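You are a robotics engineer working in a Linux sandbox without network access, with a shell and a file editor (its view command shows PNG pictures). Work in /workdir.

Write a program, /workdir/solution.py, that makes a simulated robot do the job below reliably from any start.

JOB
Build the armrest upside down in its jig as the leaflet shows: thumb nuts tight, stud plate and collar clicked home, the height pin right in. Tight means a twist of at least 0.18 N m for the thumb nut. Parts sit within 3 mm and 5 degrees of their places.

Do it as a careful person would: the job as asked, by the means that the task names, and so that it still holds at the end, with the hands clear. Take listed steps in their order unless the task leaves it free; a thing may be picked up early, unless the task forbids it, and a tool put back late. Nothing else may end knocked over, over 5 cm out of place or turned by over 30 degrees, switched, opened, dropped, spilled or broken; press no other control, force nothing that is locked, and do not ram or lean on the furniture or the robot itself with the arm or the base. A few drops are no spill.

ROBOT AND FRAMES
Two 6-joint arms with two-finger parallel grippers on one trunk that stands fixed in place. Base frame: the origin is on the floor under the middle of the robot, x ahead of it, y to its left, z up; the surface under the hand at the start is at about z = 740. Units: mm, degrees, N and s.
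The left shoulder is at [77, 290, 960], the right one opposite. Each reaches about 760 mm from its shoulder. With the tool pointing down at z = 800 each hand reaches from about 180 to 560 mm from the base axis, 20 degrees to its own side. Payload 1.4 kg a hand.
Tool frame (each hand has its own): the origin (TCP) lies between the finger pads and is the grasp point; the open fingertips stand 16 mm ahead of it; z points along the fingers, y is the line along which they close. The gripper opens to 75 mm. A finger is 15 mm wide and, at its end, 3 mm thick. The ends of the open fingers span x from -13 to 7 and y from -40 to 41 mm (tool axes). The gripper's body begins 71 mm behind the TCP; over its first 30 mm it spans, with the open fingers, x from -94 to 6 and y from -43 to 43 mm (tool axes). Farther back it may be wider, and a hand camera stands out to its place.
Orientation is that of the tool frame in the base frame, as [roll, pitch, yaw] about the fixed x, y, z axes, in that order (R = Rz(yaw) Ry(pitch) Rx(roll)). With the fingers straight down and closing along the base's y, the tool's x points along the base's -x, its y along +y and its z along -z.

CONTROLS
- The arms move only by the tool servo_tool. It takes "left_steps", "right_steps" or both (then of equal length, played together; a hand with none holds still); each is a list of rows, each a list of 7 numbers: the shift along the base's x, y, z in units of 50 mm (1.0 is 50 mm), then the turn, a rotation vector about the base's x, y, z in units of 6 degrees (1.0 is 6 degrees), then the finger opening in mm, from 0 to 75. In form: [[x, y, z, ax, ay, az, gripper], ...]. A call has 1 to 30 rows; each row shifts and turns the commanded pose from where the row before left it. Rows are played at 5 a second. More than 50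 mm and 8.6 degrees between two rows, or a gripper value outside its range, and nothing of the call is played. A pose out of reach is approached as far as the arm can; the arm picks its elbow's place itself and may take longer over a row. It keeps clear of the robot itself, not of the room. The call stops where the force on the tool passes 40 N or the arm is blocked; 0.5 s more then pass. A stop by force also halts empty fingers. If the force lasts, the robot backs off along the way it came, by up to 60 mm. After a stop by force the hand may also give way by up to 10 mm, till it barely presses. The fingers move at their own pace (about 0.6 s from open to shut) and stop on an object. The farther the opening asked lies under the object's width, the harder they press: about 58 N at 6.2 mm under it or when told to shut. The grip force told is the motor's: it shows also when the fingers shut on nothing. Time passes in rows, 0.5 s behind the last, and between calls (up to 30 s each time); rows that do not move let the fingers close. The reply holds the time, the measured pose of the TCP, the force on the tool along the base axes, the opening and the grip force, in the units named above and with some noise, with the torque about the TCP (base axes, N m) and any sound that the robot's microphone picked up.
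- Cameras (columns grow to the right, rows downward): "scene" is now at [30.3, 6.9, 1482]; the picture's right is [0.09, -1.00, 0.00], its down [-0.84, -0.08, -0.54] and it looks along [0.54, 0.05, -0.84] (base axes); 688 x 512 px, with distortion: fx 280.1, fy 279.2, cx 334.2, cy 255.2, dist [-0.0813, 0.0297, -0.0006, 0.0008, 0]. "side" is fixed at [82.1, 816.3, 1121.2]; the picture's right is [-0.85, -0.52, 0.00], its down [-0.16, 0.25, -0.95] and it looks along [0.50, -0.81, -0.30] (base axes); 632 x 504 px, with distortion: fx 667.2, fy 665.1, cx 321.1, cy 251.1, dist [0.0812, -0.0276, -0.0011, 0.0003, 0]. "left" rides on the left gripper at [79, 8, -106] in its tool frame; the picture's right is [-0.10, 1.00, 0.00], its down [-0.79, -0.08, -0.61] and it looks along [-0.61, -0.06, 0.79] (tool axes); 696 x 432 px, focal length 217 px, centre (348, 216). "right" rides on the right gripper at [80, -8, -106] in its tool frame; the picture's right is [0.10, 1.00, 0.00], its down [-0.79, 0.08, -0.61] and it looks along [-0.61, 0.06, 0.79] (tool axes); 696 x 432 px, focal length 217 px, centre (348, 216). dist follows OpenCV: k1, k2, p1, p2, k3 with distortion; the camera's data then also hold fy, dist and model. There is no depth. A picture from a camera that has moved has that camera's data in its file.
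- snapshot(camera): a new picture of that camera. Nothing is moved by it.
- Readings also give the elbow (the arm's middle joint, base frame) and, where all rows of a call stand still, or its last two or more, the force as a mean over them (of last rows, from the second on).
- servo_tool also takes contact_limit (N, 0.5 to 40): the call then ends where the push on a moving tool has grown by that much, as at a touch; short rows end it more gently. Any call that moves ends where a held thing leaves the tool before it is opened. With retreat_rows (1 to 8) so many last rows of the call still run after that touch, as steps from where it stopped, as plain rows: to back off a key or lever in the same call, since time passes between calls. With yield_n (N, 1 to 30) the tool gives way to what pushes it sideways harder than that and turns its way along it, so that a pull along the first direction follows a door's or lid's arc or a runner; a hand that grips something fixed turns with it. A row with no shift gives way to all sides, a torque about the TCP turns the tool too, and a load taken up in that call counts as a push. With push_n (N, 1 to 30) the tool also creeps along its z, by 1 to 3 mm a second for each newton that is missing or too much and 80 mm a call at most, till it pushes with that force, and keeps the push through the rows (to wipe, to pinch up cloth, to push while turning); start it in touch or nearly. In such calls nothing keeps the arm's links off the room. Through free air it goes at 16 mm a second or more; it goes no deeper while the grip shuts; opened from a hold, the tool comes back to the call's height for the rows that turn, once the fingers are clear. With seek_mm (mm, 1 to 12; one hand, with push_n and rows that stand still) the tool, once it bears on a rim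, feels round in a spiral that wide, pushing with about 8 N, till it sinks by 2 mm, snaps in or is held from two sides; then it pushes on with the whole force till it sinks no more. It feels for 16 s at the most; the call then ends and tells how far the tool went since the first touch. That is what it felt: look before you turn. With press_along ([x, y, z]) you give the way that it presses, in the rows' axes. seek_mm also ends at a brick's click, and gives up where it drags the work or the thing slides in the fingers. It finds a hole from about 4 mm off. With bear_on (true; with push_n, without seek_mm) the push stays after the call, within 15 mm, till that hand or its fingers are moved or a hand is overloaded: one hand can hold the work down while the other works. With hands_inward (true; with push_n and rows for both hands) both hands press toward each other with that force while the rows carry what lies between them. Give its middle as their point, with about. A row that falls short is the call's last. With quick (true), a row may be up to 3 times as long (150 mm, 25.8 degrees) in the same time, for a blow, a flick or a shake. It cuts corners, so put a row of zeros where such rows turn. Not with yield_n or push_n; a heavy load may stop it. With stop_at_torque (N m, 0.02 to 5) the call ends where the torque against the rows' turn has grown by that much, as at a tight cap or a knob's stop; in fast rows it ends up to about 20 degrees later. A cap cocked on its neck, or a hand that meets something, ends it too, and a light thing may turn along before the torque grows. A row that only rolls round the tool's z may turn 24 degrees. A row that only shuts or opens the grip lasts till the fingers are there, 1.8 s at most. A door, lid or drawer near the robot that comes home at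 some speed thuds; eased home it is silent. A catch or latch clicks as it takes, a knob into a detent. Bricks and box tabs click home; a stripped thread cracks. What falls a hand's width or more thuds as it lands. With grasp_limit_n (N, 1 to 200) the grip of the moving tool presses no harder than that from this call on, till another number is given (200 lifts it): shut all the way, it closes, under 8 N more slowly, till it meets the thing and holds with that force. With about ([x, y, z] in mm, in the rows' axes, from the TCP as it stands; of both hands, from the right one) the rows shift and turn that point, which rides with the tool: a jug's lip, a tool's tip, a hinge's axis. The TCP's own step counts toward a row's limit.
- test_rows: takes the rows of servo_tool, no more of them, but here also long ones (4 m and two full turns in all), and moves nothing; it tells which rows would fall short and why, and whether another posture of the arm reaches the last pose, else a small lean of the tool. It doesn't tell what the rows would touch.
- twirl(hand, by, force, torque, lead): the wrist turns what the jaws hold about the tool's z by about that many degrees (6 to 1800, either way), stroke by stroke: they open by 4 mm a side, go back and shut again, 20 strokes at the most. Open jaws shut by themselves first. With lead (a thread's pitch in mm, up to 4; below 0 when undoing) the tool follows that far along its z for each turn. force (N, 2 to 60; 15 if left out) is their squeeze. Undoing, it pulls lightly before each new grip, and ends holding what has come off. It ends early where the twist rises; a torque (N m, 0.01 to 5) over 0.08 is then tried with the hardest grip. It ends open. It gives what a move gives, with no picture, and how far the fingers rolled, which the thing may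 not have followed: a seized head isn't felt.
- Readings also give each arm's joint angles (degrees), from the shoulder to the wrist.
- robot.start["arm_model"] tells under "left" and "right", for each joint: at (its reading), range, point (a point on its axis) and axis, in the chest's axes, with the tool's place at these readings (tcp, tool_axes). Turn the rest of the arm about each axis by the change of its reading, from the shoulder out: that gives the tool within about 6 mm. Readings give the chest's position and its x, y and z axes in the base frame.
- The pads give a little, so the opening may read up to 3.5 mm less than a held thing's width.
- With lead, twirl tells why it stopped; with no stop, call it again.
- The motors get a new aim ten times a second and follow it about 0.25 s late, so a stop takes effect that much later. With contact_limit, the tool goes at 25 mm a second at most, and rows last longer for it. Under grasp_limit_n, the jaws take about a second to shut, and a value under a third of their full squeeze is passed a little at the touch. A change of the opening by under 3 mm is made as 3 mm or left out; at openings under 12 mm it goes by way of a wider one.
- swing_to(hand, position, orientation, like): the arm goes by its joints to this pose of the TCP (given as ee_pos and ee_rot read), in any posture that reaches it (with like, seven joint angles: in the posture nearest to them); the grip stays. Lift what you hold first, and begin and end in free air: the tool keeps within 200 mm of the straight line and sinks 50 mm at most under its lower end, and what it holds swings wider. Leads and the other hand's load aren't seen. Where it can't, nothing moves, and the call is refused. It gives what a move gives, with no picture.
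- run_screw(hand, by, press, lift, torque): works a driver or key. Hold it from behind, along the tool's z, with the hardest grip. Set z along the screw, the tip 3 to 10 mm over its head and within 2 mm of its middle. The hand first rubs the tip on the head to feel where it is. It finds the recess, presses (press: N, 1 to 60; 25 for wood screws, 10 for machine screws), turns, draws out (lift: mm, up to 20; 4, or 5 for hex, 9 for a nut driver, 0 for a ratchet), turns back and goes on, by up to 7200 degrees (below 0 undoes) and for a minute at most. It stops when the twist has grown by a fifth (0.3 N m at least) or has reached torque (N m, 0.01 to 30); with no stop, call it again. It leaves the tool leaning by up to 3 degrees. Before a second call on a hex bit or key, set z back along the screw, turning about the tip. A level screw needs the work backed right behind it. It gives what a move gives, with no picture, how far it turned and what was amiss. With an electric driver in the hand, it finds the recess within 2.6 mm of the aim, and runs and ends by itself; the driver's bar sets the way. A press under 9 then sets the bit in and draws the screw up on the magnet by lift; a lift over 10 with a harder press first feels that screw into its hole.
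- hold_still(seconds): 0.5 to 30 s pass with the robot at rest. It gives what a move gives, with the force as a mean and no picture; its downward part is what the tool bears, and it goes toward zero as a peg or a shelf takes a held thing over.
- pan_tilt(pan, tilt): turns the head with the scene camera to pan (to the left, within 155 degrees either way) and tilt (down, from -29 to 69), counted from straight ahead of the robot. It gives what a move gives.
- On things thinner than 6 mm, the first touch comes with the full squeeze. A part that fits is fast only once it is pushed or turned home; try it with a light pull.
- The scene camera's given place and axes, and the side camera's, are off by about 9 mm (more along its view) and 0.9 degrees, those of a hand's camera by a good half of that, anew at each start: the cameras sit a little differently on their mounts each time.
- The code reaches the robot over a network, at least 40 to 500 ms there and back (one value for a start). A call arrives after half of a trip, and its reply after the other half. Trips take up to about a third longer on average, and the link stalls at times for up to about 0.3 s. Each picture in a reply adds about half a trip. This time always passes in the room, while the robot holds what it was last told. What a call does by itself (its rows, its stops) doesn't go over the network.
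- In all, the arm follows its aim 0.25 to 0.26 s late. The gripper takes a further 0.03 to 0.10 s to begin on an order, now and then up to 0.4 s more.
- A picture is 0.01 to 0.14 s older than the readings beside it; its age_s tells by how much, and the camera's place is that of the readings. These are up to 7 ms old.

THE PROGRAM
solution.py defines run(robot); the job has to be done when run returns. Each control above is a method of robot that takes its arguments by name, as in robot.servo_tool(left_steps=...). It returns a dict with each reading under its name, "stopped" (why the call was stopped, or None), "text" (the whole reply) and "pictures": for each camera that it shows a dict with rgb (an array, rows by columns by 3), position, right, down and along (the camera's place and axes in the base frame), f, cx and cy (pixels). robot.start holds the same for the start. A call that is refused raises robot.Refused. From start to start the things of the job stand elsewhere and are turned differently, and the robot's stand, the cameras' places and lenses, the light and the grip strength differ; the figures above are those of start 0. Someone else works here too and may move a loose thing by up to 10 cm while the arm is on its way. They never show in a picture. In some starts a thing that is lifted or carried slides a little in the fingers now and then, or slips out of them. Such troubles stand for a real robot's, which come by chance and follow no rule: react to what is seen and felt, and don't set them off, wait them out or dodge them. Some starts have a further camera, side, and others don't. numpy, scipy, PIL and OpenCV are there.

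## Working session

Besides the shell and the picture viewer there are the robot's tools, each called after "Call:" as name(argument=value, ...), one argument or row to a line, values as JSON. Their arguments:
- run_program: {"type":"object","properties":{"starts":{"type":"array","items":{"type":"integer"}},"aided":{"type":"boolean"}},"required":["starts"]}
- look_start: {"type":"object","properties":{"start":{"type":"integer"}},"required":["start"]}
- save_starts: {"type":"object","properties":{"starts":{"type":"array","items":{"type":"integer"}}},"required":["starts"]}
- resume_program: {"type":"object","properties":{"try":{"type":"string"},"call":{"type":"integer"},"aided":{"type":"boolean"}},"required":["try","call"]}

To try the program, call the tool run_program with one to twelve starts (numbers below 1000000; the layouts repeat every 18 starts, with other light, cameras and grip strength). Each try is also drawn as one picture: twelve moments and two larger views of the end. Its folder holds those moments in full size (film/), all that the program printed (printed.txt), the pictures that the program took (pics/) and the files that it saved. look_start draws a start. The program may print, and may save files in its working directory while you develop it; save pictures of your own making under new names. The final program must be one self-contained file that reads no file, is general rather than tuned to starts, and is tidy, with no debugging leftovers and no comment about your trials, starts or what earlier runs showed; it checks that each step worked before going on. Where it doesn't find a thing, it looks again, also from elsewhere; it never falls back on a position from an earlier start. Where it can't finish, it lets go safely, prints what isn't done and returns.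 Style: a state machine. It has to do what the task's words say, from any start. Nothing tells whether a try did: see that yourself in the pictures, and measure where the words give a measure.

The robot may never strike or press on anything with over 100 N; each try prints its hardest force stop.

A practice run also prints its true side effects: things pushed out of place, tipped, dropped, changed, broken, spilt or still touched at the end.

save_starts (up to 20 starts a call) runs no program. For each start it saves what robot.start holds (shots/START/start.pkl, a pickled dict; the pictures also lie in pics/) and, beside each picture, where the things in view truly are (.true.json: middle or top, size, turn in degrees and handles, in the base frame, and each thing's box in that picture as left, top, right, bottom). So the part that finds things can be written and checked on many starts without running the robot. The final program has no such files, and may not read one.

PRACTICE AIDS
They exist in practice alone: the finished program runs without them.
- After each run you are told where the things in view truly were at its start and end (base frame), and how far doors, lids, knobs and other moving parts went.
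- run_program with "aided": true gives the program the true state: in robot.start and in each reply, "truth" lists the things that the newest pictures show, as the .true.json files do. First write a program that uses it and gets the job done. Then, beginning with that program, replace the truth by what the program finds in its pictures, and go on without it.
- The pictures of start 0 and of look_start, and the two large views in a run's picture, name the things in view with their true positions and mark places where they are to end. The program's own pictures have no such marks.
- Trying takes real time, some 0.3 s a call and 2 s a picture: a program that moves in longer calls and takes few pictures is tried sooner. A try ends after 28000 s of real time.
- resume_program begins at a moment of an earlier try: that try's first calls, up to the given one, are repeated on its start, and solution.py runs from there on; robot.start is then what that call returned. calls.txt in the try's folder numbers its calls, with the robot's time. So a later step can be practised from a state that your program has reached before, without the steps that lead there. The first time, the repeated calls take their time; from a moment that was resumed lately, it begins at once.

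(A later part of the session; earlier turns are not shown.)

```bash
cd /workdir; cat src/80_job.py
```

```text
# ---------------------------------------------------------------- the job

SEARCH_ORDER = [COLUMN, PAD, PLATE, STRIP, NUT, PIN, LINER, COLLAR, BRACKET, SPACER]


class Job:
    """The state machine: each state is a method that returns the next one."""

    PATIENCE = 14  # picks, searches and troubles allowed for one seat
    WORTH_FETCHING, WORTH_CLEARING = 9, 24  # costs of a plan
    FAR = 580.0  # mm from an arm's base

    def __init__(self, robot):
        self.robot = robot
        self.arms = [Arm(robot, side) for side in SIDES]
        self.arms[0].other, self.arms[1].other = self.arms[::-1]
        self.dice = np.random.default_rng(2)
        self.seats = armrest()
        self.world = self.seat = self.plan = self.arm = self.offers = self.grasp = self.insertion = self.failed = None
        self.efforts = self.misses = self.presses = self.drags = self.heard = 0

    def run(self, state):
        while state:
            try:
                state = state()
            except Exception as trouble:
                print(trouble)
                log('TROUBLE', trouble, '' if isinstance(trouble, Trouble) else traceback.format_exc())
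                if isinstance(trouble, Missing):
                    trouble.part.lose()
                self.efforts += 1
                self.misses += state == self.pick and not isinstance(trouble, (Missing, Dropped))
                self.failed = state
                state = None if state == self.give_up else self.recover if self.efforts < self.PATIENCE else self.give_up
            checkpoint(self, state)

    # ------------------------------------------------ finding things

    def locate(self):
        """Finds the bench with the head's camera, and where the hand cameras sit."""
        for arm in self.arms:
            arm.swing([arm.HOME[arm.side]])
        for pan, tilt in ((None, None), (0, 55), (-25, 55), (25, 55)):
            if pan is not None:
                self.robot.pan_tilt(pan=pan, tilt=tilt)
            world = find_bench(self.robot.snapshot(camera="scene")["pictures"]["scene"])
            if world:
                break
        else:
            raise Trouble("the jig is not to be seen")
        for arm in self.arms:
            arm.world = world
            if not arm.find_mount() and not arm.find_mount():
                raise Trouble(f"the {arm.side} camera does not show the fingers")
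        self.world = world
        return self.search

    def search(self):
        """Looks for the parts whose places are not known: near where they last were, else all over the bench."""
        world = self.world
        for wide in (False, True, True):
            lost = sorted((part for part in world.parts if not part.body), key=lambda part: SEARCH_ORDER.index(part.kind))
            traces = [trace for part in lost for trace in part.traces]
            if not lost or not (wide or traces):
                continue
            spots = open_ground(world)
            if not wide:
                spots = spots[np.linalg.norm(spots[:, None, :2] - np.array(traces)[:, :2, 3], axis=2).min(1) < 135]
            height = min(115, 15 + 2 * max(part.kind.shape.radius for part in lost))
            for arm in self.arms:
                rise(arm, height + 45)
                if arm.order < 60:
                    arm.grip(75)
            world.doubt(spots, height)
            try:
                views = survey(self.arms, spots, most=18 if wide else 6, distances=(200, 330) if wide else (170, 280))
            finally:
                world.unknown = []
            if not views:
                continue
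            near = np.linalg.norm(spots[:, :2], axis=1).min() < 60
            finder = Finder(views, spots, self.dice, [seat.top for seat in self.seats[:4] if seat.part and near])
            for part in lost:
                hints = [seat.pose for seat in self.seats if seat.kind is part.kind and not seat.part]
                finder.find(part, 6.5 if wide else 5.5, hints + [part.kind.levelled(trace) for trace in part.traces])
                part.traces = []
        return self.choose

    # ------------------------------------------------ the next part

    def choose(self):
        """Takes up the next seat of the leaflet and plans how to fill it."""
        seat = next((seat for seat in self.seats if not seat.part), None)
        if seat is not self.seat:
            self.seat, self.heard = seat, self.clicks()
            self.efforts = self.misses = self.presses = self.drags = 0
        if not seat:
            return self.review
        self.efforts += 1
        if self.efforts >= self.PATIENCE:
            return self.give_up
        parts = [part for part in self.world.lying() if part.kind is seat.kind and not part.seated]
        if not parts or any(part.traces for part in self.world.parts):
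            return self.search
        for part in parts:
            if seat.holds(part.pose, seat.travel - 3) and self.presses < 3:
                self.plan = Plan(self.world, self.arms, part, seat)
                self.arm = self.arm or self.arms[0]
                return self.confirm
        self.offers = sorted((pick for part in parts for pick in Plan(self.world, self.arms, part, seat).picks()),
                             key=lambda pick: pick.cost)
        part = self.offers[0].plan.part if self.offers else parts[self.efforts % len(parts)]
        self.plan = Plan(self.world, self.arms, part, seat)
        cost = self.offers[0].cost if self.offers else np.inf
        if self.in_the_way(part):
            return self.put_aside(self.in_the_way(part))
        if cost > self.WORTH_FETCHING and self.distance(self.nearer_arm(part), part) > self.FAR and self.drags < 4:
            return self.fetch
        return self.clear if cost > self.WORTH_CLEARING else self.pick

    def distance(self, arm, part):
        return np.linalg.norm((carry(self.world.base, [arm_base(arm.side)])[0] - part.middle)[:2])

    def nearer_arm(self, part):
        return min(self.arms, key=lambda arm: self.distance(arm, part))

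    def neighbours(self, part, points, reach):
        """The other loose parts near some points, the nearest first."""
        gaps = {other: other.kind.shape.height(carry(inv(other.pose), points), reach).min()
                for other in self.world.lying([part]) if not other.seated}
        return sorted((other for other in gaps if gaps[other] < reach), key=gaps.get)

    def in_the_way(self, part):
        """A loose part that lies on this one, or where this one has to go."""
        load, seat = Probe.of_shape(part.kind.shape), self.seat
        lifted, entering = along(Z, np.arange(4, 41, 4), part.pose), along(seat.out, np.arange(0, seat.travel + 13, 4), seat.pose)
        for other in self.world.lying([part]):
            if not other.seated and (load.clearance(lifted, [other.body]).min() < -1 or load.clearance(entering, [other.body]).min() < 8):
                return other
        return None

    def put_aside(self, blocker):
        """Plans to lay a part well away from the one that is next; without such a plan the job goes on as it can."""
        part = self.plan.part
        if blocker:
            log('blocker', blocker.kind.name)
            around = Body(Shape([prism(circle(part.kind.shape.radius + 30, *part.middle[:2], 8), 0, 60)], step=100), [])
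            self.offers = Plan(self.world, self.arms, blocker, keep_off=[around]).picks() or self.offers
        if not self.offers:
            raise Trouble(f"no way to take the {part.kind.name}")
        return self.pick

    def clear(self):
        """Finds the neighbour that hinders the next part most."""
        part, blocker = self.plan.part, None
        least = self.offers[0].cost - 6 if self.offers else np.inf
        near = self.neighbours(part, [part.middle, self.seat.pose[:3, 3]], 70 + part.kind.shape.radius)
        for other in near[:5]:
            body, other.body = other.body, None
            cost = min([np.inf] + [pick.cost for pick in Plan(self.world, self.arms, part, self.seat).picks()])
            other.body = body
            if cost < least:
                least, blocker = cost, other
        return self.put_aside(blocker or (near[self.efforts % 2 % len(near)] if near and not self.offers else None))

    def fetch(self):
        """Draws a part nearer that lies at the end of the arms' reach."""
        part = self.plan.part
        self.drags += 1
        blocker = next(iter(self.neighbours(part, [part.middle - 55 * X], 45)), None)
        for arm in sorted(self.arms, key=lambda arm: self.distance(arm, part)):
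            for pull in pulls(arm, part, 45 if blocker and self.drags == 1 else 20):
                touch = Touch([arm], part, flat_spots(part), -Z, pull)
                if touch.cost < np.inf:
                    log('drag', pull)
                    self.arm = drag(touch, pull)
                    return self.search
        return self.put_aside(blocker)

    def pick(self):
        self.plan, cost, self.arm, self.grasp, tool = self.offers[min(self.misses, len(self.offers) - 1)]
        log('pick cost', cost)
        self.arm.other.go_home()
        take(self.arm, self.plan.part, self.grasp, tool)
        lift(self.arm)
        return self.deliver

    def deliver(self):
        """Carries the held part to its seat, if the hand can get there as it now holds it."""
        arm = self.arm
        costs, poses = self.plan.seating(arm, Grasps([inv(arm.hold.pose)], self.grasp.widths, [0], [0]), grace=3)
        if not np.isfinite(costs.min()):
            return self.lay
        release = poses[costs.argmin()]
        if arm.held.kind is NUT:
            strokes = Strokes(arm, self.seat, inv(arm.hold.pose), arm.held)
            release = strokes.nut(strokes.first) if strokes.span > 0 else release
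        self.insertion = Insertion(arm, self.seat, release)
        self.insertion.approach()
        return self.insert

    def lay(self):
        """Lays the held part where it can be taken better, or where it is out of the way."""
        arm, plan, part = self.arm, self.plan, self.arm.held
        grasp = Grasps([inv(arm.hold.pose)], self.grasp.widths, [0], [0])
        bodies = self.world.obstacles([part])
        for goal in (plan, Plan(self.world, self.arms, part, keep_off=plan.keep_off)):
            costs, leans = goal.laying(arm, grasp, grace=3)
            for k in np.argsort(costs, axis=None)[:min(np.isfinite(costs).sum(), 60)]:
                rest, stand, _ = np.unravel_index(k, costs.shape)
                pose = goal.places.stands[stand] @ leans[rest, 0]
                poses = along(Z, np.array([1.0, 20]), pose)
                if np.isfinite(holding(arm, poses, grasp, bodies, grace=3)).all():
                    try:
                        way = arm.route(arm.aim(poses[1] @ grasp.poses[0])[1])
                    except Trouble:
                        continue
                    log('lay', costs.ravel()[k], to_twist(pose))
                    arm.swing(way)
                    lay_down(arm, pose, -goal.places.rests[rest, 2, :3])
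                    return self.choose
        raise Trouble(f"no place to lay the {part.kind.name} down")

    # ------------------------------------------------ putting it in

    def insert(self):
        if not self.insertion.work_in():
            raise Trouble(f"the {self.seat.kind.name} does not find its seat")
        let_go(self.arm)
        self.presses = 0
        return self.confirm

    def tighten(self):
        """Runs a nut down its stud, stroke by stroke, until it takes the twist."""
        seat, part = self.seat, self.plan.part
        strokes = Strokes.longest(self.arms, seat, part)
        log('strokes', strokes.arm.side, strokes.first, strokes.span, to_twist(strokes.grasp))
        if strokes.span < 15:
            raise Trouble("no room to turn the thumb nut")
        self.arm = strokes.arm
        withdraw(self.arm.other)
        self.arm.other.go_home()
        withdraw(self.arm)
        print(f"the thumb nut takes a twist of {strokes.tighten():.2f} N m")
        seat.loose = False
        withdraw(self.arm)
        return self.confirm

    def confirm(self):
        """Looks whether the part sits in its place; it may need a push, or lie beside it."""
        arm, seat, part = self.arm, self.seat, self.plan.part
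        views = []
        for _ in range(2):
            views += filter(None, [inspect(arm, part, views) if views else arm.look()])
            poses = [part.pose] + list(along(seat.out, np.arange(0, max(seat.lack(part.pose), 0) + 4, 3), part.kind.twin(seat.pose, part.pose)))
            share = find_among(views, part, poses, lambda pose: spread(1.2, 1.2))
            log('confirm', part.kind.name, round(share, 2), to_twist(inv(seat.pose) @ part.kind.twin(part.pose, seat.pose)), true_of(part.kind.name))
            if share > 0.5 and seat.loose and seat.holds(part.pose, seat.travel - 3):
                return self.tighten
            if share > 0.5 and seat.snap and self.clicks() == self.heard and self.presses < 2 and seat.holds(part.pose, seat.snap + 3):
                return self.push
            if share > 0.5 and seat.holds(part.pose, seat.play + 0.5 * self.presses):
                seat.fill(part, views)
                print(f"the {part.kind.name} is in its place")
                return self.choose
        if share < 0.45:
            raise Missing(part)
        return self.push if seat.holds(part.pose, seat.travel - 3) and self.presses < 3 else self.choose

    def push(self):
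        """Presses a part home that stands proud of its seat."""
        seat, part = self.seat, self.plan.part
        self.presses += 1
        self.arm = poke(self.arms, part, -seat.out, Insertion.FIRM if seat.snap else 8 * self.presses, max(seat.lack(part.pose), 0))
        return self.confirm

    def clicks(self):
        return sum(arm.clicks for arm in self.arms)

    def review(self):
        """Looks whether the finished armrest still sits in its jig, and takes the hands away."""
        root, column, bracket = (next(seat for seat in self.seats if seat.kind is kind) for kind in (PAD, COLUMN, BRACKET))
        withdraw(self.arm)
        root.part.node.cov = spread(1.5, (3, 1, 1))
        Fit(list(filter(None, [inspect(self.arm, column.part)])), [root.part.node]).settle()
        log('review', to_twist(inv(root.nominal) @ PAD.twin(root.part.pose, root.nominal)))
        sits = root.holds(root.part.pose, root.play)
        if not sits and self.presses < 2:
            self.presses += 1
            self.arm = poke(self.arms, bracket.part, -Z, 10, 5)
            return self.review
        for arm in self.arms:
            withdraw(arm)
            arm.go_home()
        print("the armrest is built" if sits else "not done: the armrest does not sit right in its jig")

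    # ------------------------------------------------ when things go wrong

    def recover(self):
        """Gets the hands clear after a trouble, and looks at what may have caused it."""
        if not self.world:
            return self.locate
        for arm in self.arms:
            if arm.held:
                if self.plan.seat and self.seat.holds(arm.pose @ arm.hold.pose, self.seat.travel + 5):
                    back_out(arm, self.seat)
                if arm.free_room(arm.joints[None])[0] < arm.MARGIN:
                    lift(arm)
                return self.deliver if self.failed == self.pick or self.efforts % 2 and self.failed == self.deliver else self.lay
            withdraw(arm)
        if self.arm and self.arm.look():
            check_around(self.arm)
        return self.choose

    def give_up(self):
        """Sets down what is held, takes the hands away and tells what is not done."""
        for arm in self.arms if self.world else ():
            try:
                if arm.held:
                    arm.press(-Z, 3, 6)
                    let_go(arm)
                withdraw(arm)
                arm.go_home()
            except (Trouble, self.robot.Refused) as trouble:
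                print(trouble)
        print("not done:", ", ".join(seat.kind.name for seat in self.seats if not seat.part))


def run(robot):
    job = Job(robot)
    job.run(job.locate)
```

```bash
cd /workdir; cat src/75_skills.py
```

```text
# ---------------------------------------------------------------- what a hand does with a part

def shows_there(view, part):
    """Whether a picture bears out the part's pose: True, False, or None if too little of it would show."""
    shown, share = support([view], part.body)
    if share < 0.5 and shown > 40: log('support', part.kind.name, round(shown), round(share, 2))
    return None if shown < 40 else bool(share > 0.33)


def check_around(arm):
    """Makes sure that the last picture shows the loose parts near the hand where they are thought to be."""
    for part in arm.world.lying([arm.held]) if arm.view.quality else ():
        if not part.seated and np.linalg.norm(part.middle - arm.pose[:3, 3]) < 200:
            shown, share = support([arm.view], part.body)
            if shown > 70 and share < 0.3 and find_among([arm.view], part, [part.pose], lambda pose: spread(1, 1)) < 0.4:
                raise Missing(part)


def way_back(arm, tool, opening):
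    """The direction in which the open hand best leaves a pose, and how far it goes to be clear."""
    hand, best = Probe.of_hand(arm.side, opening), []
    distances = np.arange(5, 101, 5.0)
    for way in unit(np.array([Z - tool[:3, 2], -tool[:3, 2], Z, Z - tool[:3, 2] + 0.7 * tool[:3, 0],
                              -tool[:3, 2] - 0.6 * tool[:3, 0], Z - tool[:3, 2] - 0.7 * X])):
        poses = along(way, distances, tool)
        joints, room = arm.reaches(poses)
        free = np.minimum(hand.clearance(poses, arm.world.obstacles(), 13), arm.link_room(joints, 13))
        count = max(1, min(np.argmin(np.r_[(room > 1.5) & (free > -0.5), False]),
                           np.argmax(np.r_[(free > 12) & (distances > 38), True]) + 1))
        best.append((free[count - 1] / 2 + min(count, 6) + 2 * min(free[:count].min(), 4) - count / 20, way, distances[count - 1]))
    return max(best, key=lambda offer: offer[0])[1:]


def withdraw(arm):
    """Takes the empty hand away from what it is near."""
    if arm.free_room(arm.joints[None])[0] < arm.MARGIN:
        way, distance = way_back(arm, arm.pose, arm.gap)
        arm.line(along(way, distance, arm.pose), pace=10)


def rise(arm, height):
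    """Raises the hand towards a height, as far as it freely goes."""
    distances = np.arange(10, height - arm.pose[2, 3] + 10, 10)
    offers = [(0, None)]
    for way in (Z, Z - 0.5 * X, Z - X) if len(distances) else ():
        poses = along(way, distances, arm.pose)
        joints, room = arm.reaches(poses)
        count = np.argmin(np.r_[(room > 2) & (arm.free_room(joints) > 5), False])
        offers.append((count, poses[count - 1]))
    count, pose = max(offers, key=lambda offer: offer[0])
    if count:
        arm.line(pose, pace=20)


def widest(arm, tool, width, but):
    """The opening that leaves most room both to the part and to what stands around it."""
    openings = np.minimum(width + np.array([6, 8, 11, 14, 18]), 75)
    rooms = [min(Probe.of_hand(arm.side, opening).clearance(tool[None], arm.world.obstacles(but), 10)[0], (opening - width) / 2)
             + 0.01 * opening for opening in openings]
    return openings[np.argmax(rooms)]


def steer(arm, goal, loose, within, tries=3, out=None):
    """Looks and corrects until the tool is at a goal that depends on what is seen; most exactly if a way out is given."""
    for _ in range(tries):
        if out is None:
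            arm.arrive(goal(), within, 2)
        else:
            arm.land(goal(), out)
        view = arm.look(loose)
        if arm.held:
            follow_hold(arm)
        for part in loose[:1] if view else ():
            if not part.seated and shows_there(view, part) is False:
                raise Missing(part)
        miss = arm.pose[:3, 3] - goal()[:3, 3]
        log('steer', miss, to_twist(inv(goal()) @ arm.pose)[3:])
        miss -= 0 if out is None else 0.7 * out * (miss @ out)
        if view and max(np.linalg.norm(miss), 1.2 * apart(arm.pose, goal())[1]) < within:
            return True
    return False


def reach_for(arm, part, tool, opening):
    """Brings the open fingers round a part, to the place that a tool pose has on it."""
    way, distance = way_back(arm, tool, opening)
    planned = part.pose
    log('reach', part.kind.name, arm.side, 'open', opening, 'way', way, distance)
    arm.grip(opening)
    arm.travel(arm.aim(along(way, distance, tool))[1])

    def goal(height):
        return lambda: along(way, height, part.kind.twin(part.pose, planned) @ inv(planned) @ tool)

    steer(arm, goal(distance), [part], 6.0, 1)
    check_around(arm)
    if distance > 25:
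        steer(arm, goal(20), [part], 2.5, 2)
    steer(arm, goal(8), [part], 1.5, 3, way)
    arm.line(goal(0)(), pace=3)
    if not arm.look([part]) or apart(arm.pose, goal(0)())[0] > 1.8:
        steer(arm, goal(0), [part], 1.2, 2, way)
    log('at', arm.pose[:3, 3] - goal(0)()[:3, 3])


def take(arm, part, grasp, tool):
    """Grips a part that lies free and measures how it sits in the fingers."""
    width, kind = grasp.widths[0], part.kind
    log('take', kind.name, 'grasp', to_twist(grasp.poses[0]), 'skew', grasp.skews[0])
    opening = widest(arm, tool, width, [part])
    if kind.shape.half.min() < 5:
        room = Probe.of_hand(arm.side, opening).clearance(along(-Z, np.arange(4.0), tool), arm.world.obstacles([part]), 2)
        tool = along(-Z, np.argmax(room < 0.3), tool)
    part.node.cov = part.node.cov + upright_spread(part.pose, 2, 0.05, 0.05, 2)
    reach_for(arm, part, tool, opening)
    arm.grip(0)
    if not (-14 if grasp.skews[0] else -6) < arm.gap - width < 3:
        arm.grip(opening)
        raise Missing(part)
    part.node.pose = arm.pose @ pinched(kind, inv(arm.pose) @ part.pose, width)
    skew = grasp.skews[0]
    part.node.cov = part.node.cov + upright_spread(part.pose, 1.0, 0.05 + skew / 10 + 0.5 * (kind.weight < 0.4), 0.05 + skew / 4, 1 + skew / 4)
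    view = arm.look([part])
    hold = inv(view.chain[0].pose if view else arm.pose) @ part.pose
    arm.held, arm.hold, arm.pinch, arm.emphasis = part, Node(hold), arm.gap, None
    arm.shown, moved = hold_in_picture(arm, hold, 0.15)
    arm.hold = Node(arm.shown if moved else hold)
    arm.note_edges()
    log('hold', to_twist(inv(grasp.poses[0]) @ inv(kind.twin(hold, inv(grasp.poses[0])))), 'bias', to_twist(inv(hold) @ arm.shown), moved)


def lift(arm):
    """Raises the held part until it is clear of its neighbours."""
    heights, offers = np.arange(5, 71, 5.0), []
    for way in (Z, Z - 0.3 * X, Z - 0.7 * X):
        poses = along(way, heights, arm.pose)
        joints, room = arm.reaches(poses)
        free = arm.free_room(joints)
        count = min(np.argmin(np.r_[(room > 0) & (free > min(free[0], 0) - 1.5), False]),
                    np.argmax(np.r_[(free > arm.MARGIN + 8) & (heights > 12), True]) + 1)
        offers += [(min(free[count - 1], arm.MARGIN + 4) + 6 * way[0], poses[count - 1])] if count else []
    if offers and arm.line(max(offers, key=lambda offer: offer[0])[1], pace=8):
        raise Trouble(f"the {arm.held.kind.name} does not come up")
    arm.look()
    follow_hold(arm)


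def hold_in_picture(arm, start, gain):
    """Where the last picture shows the held part, and whether that is farther from a pose than errors would explain."""
    (near, near_edges), (far, far_edges) = arm.hold_seen(start, 1.0, 2.0), arm.hold_seen(start, 5.0, 8.0)
    better = (far_edges.beyond(near_edges) - near_edges.beyond(far_edges)) / max(near_edges.weight.sum(), 30)
    log('   shares', round(near_edges.votes().sum() / max(near_edges.weight.sum(), 1), 2), round(better, 2), to_twist(inv(start) @ near), to_twist(inv(start) @ far))
    return (far, True) if better > gain else (near, False)


def follow_hold(arm):
    """Compares the held part with how it last showed, and takes over any change."""
    shown, moved = hold_in_picture(arm, arm.shown, 0.08)
    node = Node(shown)
    edges = Match(*arm.with_load(node), 3)
    node.pose = arm.shown
    change = np.sqrt(edges.linear()[0] ** 2 @ edges.votes() / (edges.votes().sum() + 10)) if len(edges.index) else 0
    if moved or change > 0.6:
        log('SLIP', change, to_twist(inv(arm.shown) @ shown))
        arm.hold = Node(shown @ inv(arm.shown) @ arm.hold.pose)
        arm.shown = shown
    arm.note_edges()


def let_go(arm):
    """Opens the fingers and draws the hand back."""
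    part, tool = arm.held, arm.pose
    part.put(tool @ arm.hold.pose, spread(1, 1))
    arm.held = arm.hold = None
    arm.grip(widest(arm, tool, arm.gap + 2, [part]))
    withdraw(arm)


def find_among(views, part, poses, cov):
    """Fits a part from each of some poses and keeps the one that the pictures bear out best; gives its share."""
    results = []
    for pose in poses:
        part.node.pose, part.node.cov = pose, cov(pose)
        fit = Fit(views, [part.node]).settle()
        shown, share = support(views, part.body)
        results.append(((share - 0.3) * np.sqrt(shown), share * (shown > 40), part.pose, fit.cov + spread(0.1, 0.1)))
    _, share, part.node.pose, part.node.cov = max(results, key=lambda result: result[0])
    return share


def lay_down(arm, pose, down):
    """Sets the held part on the bench at a pose and sees where it has come to lie."""
    part = arm.held

    def goal(height):
        return lambda: along(Z, height, pose) @ inv(arm.hold.pose)

    steer(arm, goal(20), [], 5.0, 1)
    steer(arm, goal(4), [], 2.0, 2)
    arm.press(-Z, 2, 1.6)
    arm.look(pressed=True)
    follow_hold(arm)
    let_go(arm)
    view = arm.look()
    poses = [part.kind.tipped(part.pose, down), part.kind.levelled(part.pose)]
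    poses += [along(way, 5, pose) for pose in poses for way in (X, Y, -X, -Y)]
    share = find_among([view], part, poses, lambda pose: upright_spread(pose, 4, 0.1, 0.1, 6)) if view else 0
    log('laid', round(share, 2), to_twist(part.pose), true_of(part.kind.name))
    if share < 0.55:
        raise Missing(part)


def fingertip_poses(arm, points, way, lean, count=4000):
    """Random poses of the shut hand, leaning from a direction, whose foremost corner is at one of some points."""
    uniform = arm.dice.uniform
    turns = (turn_onto(Z, way) @ rot(Z, uniform(0, 360, count)) @ rot(X, lean * uniform(0, 1, count) ** 0.7)
             @ rot(Z, uniform(0, 360, count)))
    tips = carry(frame(turns), grid((-6, 7), (-3, 3), TIP))
    ahead = tips @ way
    weights = unit(np.exp(ahead - ahead.max(1, keepdims=True))) ** 2
    corner = np.sum(weights[..., None] * tips, 1)
    corner += np.outer(ahead.max(1) - corner @ way, way)
    return frame(turns, points[arm.dice.integers(len(points), size=count)] - corner)


def flat_spots(part):
    """Points on level stretches of a part's top, near its middle."""
    middle = carry(part.pose, [part.kind.balance])[0]
    heights = np.arange(middle[2] + 60, 0, -1.0)
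    columns = grid(*2 * [np.arange(-36, 37, 6)], 0)[:, None] + middle * [1, 1, 0] + np.outer(heights, Z)
    inside = part.kind.shape.height(carry(inv(part.pose), columns), 1) < 0.01
    tops = (heights[inside.argmax(1)] * inside.any(1)).reshape(13, 13).astype(np.float32)
    level = (cv2.morphologyEx(tops, cv2.MORPH_GRADIENT, np.ones((3, 3))) < 2.5) & (tops > 0)
    return (columns[:, 0] * [1, 1, 0] + np.outer(tops + 0.5, Z))[level.ravel()]


class Touch:
    """The best pose in which shut fingertips push on one of some points of a part and then follow it some way."""

    def __init__(self, arms, part, points, way, onward):
        self.part, self.way, self.cost = part, way, np.inf
        for arm in arms if len(points) else ():
            tools = fingertip_poses(arm, points, way, 60 if abs(way[2]) > 0.5 else 88)
            costs, joints = strain(arm, tools)
            costs += (angle_between(tools[:, :3, 2], way) / 35) ** 2 + strain(arm, along(way, -25, tools))[0] / 2
            some = np.argsort(costs)[:min(200, np.isfinite(costs).sum())]
            tools, hand, others = tools[some], Probe.of_hand(arm.side, 0), arm.world.obstacles([part])
            room = [hand.clearance(along(onward, share, tools), others, 8) for share in (0, 0.5, 1)]
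            room += [arm.link_room(joints[some], 8, alone=True), 2 * hand.clearance(along(way, -4, tools), [part.body], 4) - 4]
            for cost, tool in zip(costs[some] + cramped(np.min(room, 0)), tools):
                if cost < self.cost:
                    self.cost, self.arm, self.tool = cost, arm, tool

    def begin(self):
        """Brings the fingertips to 4 mm before the part."""
        if self.cost == np.inf:
            raise Trouble(f"no way to push the {self.part.kind.name}")
        arm = self.arm
        log('touch', arm.side, to_twist(self.tool), self.cost)
        withdraw(arm.other)
        arm.other.go_home()
        withdraw(arm)
        arm.grip(0)
        arm.travel(arm.aim(along(self.way, -25, self.tool))[1])
        steer(arm, lambda: along(self.way, -25, self.tool), [], 5.0, 1)
        check_around(arm)
        steer(arm, lambda: along(self.way, -4, self.tool), [], 1.5, 2, -self.way)
        return arm

    def end(self):
        self.arm.line(along(self.way, -22, self.arm.pose), pace=5)
        self.arm.grip(30)
        return self.arm


def poke(arms, part, way, newtons, travel):
    """Pushes a part down with a force, or sideways by a distance, since the armrest tips easily; gives the arm."""
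    touch = Touch(arms, part, carry(part.pose, part.kind.presses), way, way * travel)
    arm = touch.begin()
    if way[2] < -0.5:
        arm.press(way, min(newtons, 6), 1.6 + travel / 12)
        arm.press(way, newtons, 2.6)
        arm.press(way, 1, 1.2)
    else:
        arm.nudge(way, 4 + min(travel, 7) + 2.5)
    return touch.end()


def pulls(arm, part, least):
    """Level shifts that bring a part nearer to an arm without meeting anything, the most helpful first."""
    toward = unit((carry(arm.world.base, [arm_base(arm.side)])[0] - part.middle) * [1, 1, 0])
    bodies = [body for body in arm.world.obstacles([part]) if body is not arm.world.rests]
    load, distances, shifts = Probe.of_shape(part.kind.shape), np.arange(5, 66, 5), []
    for way in rot(Z, [0, 20, -20, 40, -40]) @ toward:
        free = load.clearance(along(way, distances + 6, along(Z, 3, part.pose)), bodies, 2) > 0.5
        shifts.append(way * 5 * np.argmin(np.r_[free, False]))
    return sorted((pull for pull in shifts if pull @ toward > least), key=lambda pull: -pull @ toward)


def drag(touch, pull):
    """Draws a part along the bench under the fingertips."""
    arm, part = touch.begin(), touch.part
    arm.press(-Z, 4, 1.6)
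    count = int(np.linalg.norm(pull) / 4)
    step = np.r_[arm.world.base[:3, :3].T @ pull, 0, 0, 0] / count
    arm.play(np.tile(step, (count, 1)), push_n=4, press_along=[0, 0, -1])
    arm.press(-Z, 1, 1.2)
    part.lose(*(part.kind.levelled(pose) for pose in along(pull, np.linspace(0.5, 1.1, 7), part.pose)))
    return touch.end()


def back_out(arm, seat):
    """Draws the held part off its seat."""
    arm.line(along(seat.out, seat.travel + 10 - seat.lack(arm.pose @ arm.hold.pose), arm.pose), pace=5)


class Insertion:
    """Brings the held part to its seat and works it in."""

    GENTLE, FIRM, TRIES = 5.0, 27.0, 9

    def __init__(self, arm, seat, release):
        self.arm, self.seat = arm, seat
        self.short = seat.lack(release)
        self.turn = inv(seat.pose) @ along(seat.out, -self.short, release)
        self.depth = min(seat.travel - max(self.short, seat.snap), 6)
        self.seen = None

    def goal(self, height, aside=(0, 0, 0)):
        return lambda: shift(*aside) @ along(self.seat.out, height, self.seat.pose @ self.turn) @ inv(self.arm.hold.pose)

    def lack(self):
        """How far the part still has to go, by a new picture; a push on the column may have rocked the armrest."""
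        arm, seat = self.arm, self.seat
        rocking = [seat.root.part] if seat.mate and seat.mate.kind is COLUMN else []
        resting = [(part.node, part.node.pose, part.node.cov) for part in rocking]
        for part in rocking:
            part.node.cov = spread((0.4, 0.8, 0.8), (4, 0.3, 0.3))
        arm.look(rocking, pressed=True)
        follow_hold(arm)
        self.seen = arm.view.chain[0].pose @ arm.hold.pose
        for node, pose, cov in resting:
            log('rock', to_twist(inv(pose) @ node.pose))
            self.seen = pose @ inv(node.pose) @ self.seen
            node.pose, node.cov = pose, cov
        log('lack', to_twist(inv(seat.pose) @ seat.kind.twin(self.seen, seat.pose)), true_of(seat.kind.name))
        return seat.lack(self.seen)

    def in_line(self):
        """Whether the last picture shows the part square over its seat."""
        return self.seat.holds(self.seen, self.seat.travel, slack=1.5)

    def approach(self):
        ahead = self.goal(self.seat.travel + 12)
        self.arm.travel(self.arm.aim(ahead())[1])
        steer(self.arm, ahead, self.seat.guides, 5.0, 1)

    def make_room(self):
        """Shoves the liner that is already in up to its own end of the column."""
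        travel, wall = self.seat.travel, self.seat.pose[:3, 0]
        steer(self.arm, self.goal(travel + 4, 5 * wall), self.seat.guides, 1.5, 2)
        for height, aside in ((travel - 5, 5), (travel - 5, -3), (travel - 4, 1), (travel + 6, 1)):
            self.arm.line(self.goal(height, aside * wall)(), pace=2.5)

    def work_in(self):
        """Sets the part on its seat, each time where the opening is then likeliest to be; tells whether it went in."""
        arm, seat = self.arm, self.seat
        spots = grid(*2 * [np.arange(-4, 4.1, 0.4)], 0) @ turn_onto(Z, seat.out).T
        close = np.exp(-0.5 * np.sum((spots[:, None] - spots) ** 2, 2) / 0.9 ** 2)
        odds = np.exp(-0.5 * np.sum(spots ** 2, 1) / 1.5 ** 2)
        spots = spots + seat.roomy * seat.pose[:3, 0]
        for attempt in range(self.TRIES):
            if seat.kind is LINER and not seat.roomy and attempt % 4 == 0:
                self.make_room()
            spot = np.argmax(close @ odds)
            hover = self.goal(seat.travel + 3.5, spots[spot])
            arm.land(hover(), seat.out)
            steer(arm, hover, seat.guides, 0.9, 1 if attempt else 3, seat.out)
            arm.land(hover(), seat.out, beyond=3.5 + max(self.depth, 5))
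            if self.feed() and self.sink():
                return True
            reached = np.linalg.norm(spots - self.seen[:3, 3] + (seat.pose @ self.turn)[:3, 3], axis=1).argmin()
            odds *= (1 - 0.6 * close[spot]) * (1 - 0.6 * close[reached])
            back_out(arm, seat)
        return False

    def feed(self):
        """Moves the part past each edge on which it may catch; tells whether it followed."""
        edges = self.seat.edges
        for before, edge in zip(edges[:1] + edges, edges):
            if edge - self.depth < self.short:
                break
            if edge < before:
                self.arm.nudge(-self.seat.out, before - edge)
            if self.lack() > edge - self.depth / 2 or not self.in_line():
                return False
        return True

    def sink(self):
        """Brings the part the rest of the way; tells whether it is far enough in to be let go."""
        arm, seat = self.arm, self.seat
        if seat.kind is PIN:
            arm.nudge(-seat.out, max(seat.lack(self.seen) - self.short, 0) + 2 * (self.short < 1))
            return self.lack() < self.short + 5
        if seat.kind is NUT:
            arm.press(-Z, self.GENTLE, 1.4)
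            Strokes(arm, seat, inv(arm.hold.pose), arm.held).begin_thread(self.turn)
        elif self.short > seat.snap or seat.kind is LINER:
            arm.line(self.goal(self.short, -0.5 * seat.roomy * seat.pose[:3, 0])(), pace=4, contact_limit=18)
            return self.lack() < self.short + min(4, (seat.travel - self.short) / 2)
        else:
            arm.press(-Z, self.GENTLE, 1.4 + seat.travel / 14)
        lack = self.lack()
        if seat.snap or lack > self.short + 2.5 and self.in_line():
            arm.press(-Z, self.FIRM if seat.snap else 2.5 * self.GENTLE, 2.4)
            lack = self.lack()
        arm.press(-Z, 1, 1.6)
        return lack < max(self.short + 2.5, seat.travel / 3, seat.snap + 2)


class Strokes:
    """Turns a nut on its stud by circling it with the hand, as far at a time as there is room."""

    OPENING, STEP, PITCH = 35.0, 5.0, 1.0
    TIGHT, AMPLE = 0.24, 0.38  # N m; both lie above what is asked, because the motors tell the torque only roughly

    def __init__(self, arm, seat, grasp, part):
        self.arm, self.seat, self.grasp, self.part = arm, seat, grasp, part
        self.lack = seat.shorts[0]
        spins = np.arange(0, 360, self.STEP)
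        tools = np.array([along(Z, lack, seat.pose) @ frame(rot(Z, spins)) @ grasp for lack in (0, self.lack)]).reshape(-1, 4, 4)
        joints, room = arm.reaches(tools)
        some = np.flatnonzero((room > 8) & (np.abs(joints[:, 4]) < 72))
        free = np.zeros(len(tools), bool)
        free[some] = ((Probe.of_hand(arm.side, self.OPENING).clearance(tools[some], arm.world.obstacles([part]), 5) > 3.5)
                      & (arm.link_room(joints[some], 5, alone=True) > 3.5))
        self.free = free.reshape(2, -1).all(0)
        runs = [0]
        for free in np.tile(self.free, 2):
            runs.append((runs[-1] + 1) * free)
        self.first, self.span = self.STEP * (np.argmax(runs) - 1), self.STEP * (min(max(runs), 23) - 1)

    @classmethod
    def longest(cls, arms, seat, part):
        grasps = [frame(DOWN @ rot(Y, lean), (0, 0, height)) @ shift(z=5 - TIP) for lean in range(-60, 31, 10) for height in (18, 20.5)]
        return max((cls(arm, seat, grasp, part) for arm in arms for grasp in grasps),
                   key=lambda strokes: strokes.span - angle_between(strokes.grasp[:3, 2], -Z) / 2 - 2 * strokes.grasp[2, 3])

    def nut(self, spin):
        return along(Z, self.lack, self.seat.pose) @ frame(rot(Z, spin))

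    def tool(self, spin):
        return self.nut(spin) @ self.grasp

    def turn(self, start, end, pace, still=0, **options):
        """Circles from one spin to another by so many degrees a row; tells why it was stopped, if it was."""
        spins = start + (end - start) * eased(int(abs(end - start) / pace) + 2)
        return self.arm.play(np.vstack([steps_between(self.arm.aim(self.tool(spins))[0]), np.zeros((still, 6))]), **options)

    def twist(self):
        """The torque about the stud that the last reading tells."""
        arm = self.arm
        lever = (arm.read - inv(arm.world.base) @ self.nut(0))[:3, 3] / 1000
        return arm.reply[arm.side + "_torque"][2] + np.cross(lever, arm.reply[arm.side + "_contact_force"])[2]

    def begin_thread(self, turn):
        """Gives the nut its first turn, so that it stays on the stud."""
        spin = np.degrees(np.arctan2(turn[1, 0], turn[0, 0]))
        ahead = self.free[(round(spin / self.STEP) - np.arange(1, 13)) % len(self.free)]
        self.turn(spin, spin - self.STEP * max(np.argmin(np.r_[ahead, False]), 1), 5, push_n=4, press_along=[0, 0, -1], stop_at_torque=0.4)

    def measure(self):
        """Sees how far the nut still stands over its place."""
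        self.part.put(self.nut(0), upright_spread(self.seat.pose, 0.4, 0.7, 0.3, 1))
        view = self.arm.look([self.part] + self.seat.guides)
        if view and shows_there(view, self.part) is False:
            raise Missing(self.part)
        self.lack = self.seat.lack(self.part.pose)
        log('nut at', round(self.lack, 2), self.arm.pose[:3, 3] - self.tool(self.first)[:3, 3], true_of('thumb nut'))

    def stroke(self, idle=(0,), shut=True, enough=np.inf):
        """One stroke, in as many pieces as idle twists are given, and back; gives the twist beyond them after each piece."""
        arm, twists = self.arm, []
        start, options = arm.pose, {"push_n": 3, "press_along": [0, 0, -1], "stop_at_torque": 0.9} if shut else {}
        if shut:
            arm.grip(0)
            if not 20 < arm.gap < 29:
                arm.grip(self.OPENING)
                raise Missing(self.part)
        spins = np.linspace(self.first, self.first - self.span, len(idle) + 1)
        for spin, end, friction in zip(spins, spins[1:], idle):
            stopped = self.turn(spin, end, 8, still=5, **options)
            twists.append(1.0 if stopped and "torque" in stopped else self.twist() - friction)
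            if stopped or len(twists) > 1 and np.mean(twists[-2:]) > enough:
                break
        turned = -to_twist(arm.pose @ inv(start))[5]
        log('stroke', stopped, turned, np.array(twists))
        arm.grip(self.OPENING)
        self.lack -= shut * turned / 360 * self.PITCH
        arm.line(self.tool(self.first - turned))
        self.turn(self.first - turned, self.first, 8)
        arm.arrive(self.tool(self.first), 1.2, 2)
        self.measure()
        arm.arrive(self.tool(self.first), 1.5, 2)
        return twists

    def tighten(self):
        """Runs the nut down, then turns it on bit by bit until it takes an ample twist."""
        self.lack = self.seat.lack(self.part.pose)
        self.part.put(self.nut(0), upright_spread(self.seat.pose, 0.4, 0.7, 0.3, 1))
        reach_for(self.arm, self.part, self.tool(self.first), self.OPENING)
        for _ in range(int((self.lack / self.PITCH + 2) * 360 / self.span)):
            if self.lack < 0.9 or self.stroke()[0] > self.TIGHT and self.lack < 2:
                break
        if self.lack > 2:
            raise Trouble("the thumb nut does not run down")
        idle, twists = self.stroke(np.zeros(int(self.span / 30) + 2), shut=False), [0]
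        for _ in range(int(1000 / self.span)):
            twists += self.stroke(np.clip(idle, 0, None), enough=self.AMPLE)
            if np.mean(twists[-2:]) > self.AMPLE:
                break
        if np.mean(twists[-2:]) < self.TIGHT:
            raise Trouble("the thumb nut does not come tight")
        return np.mean(twists[-2:])
```

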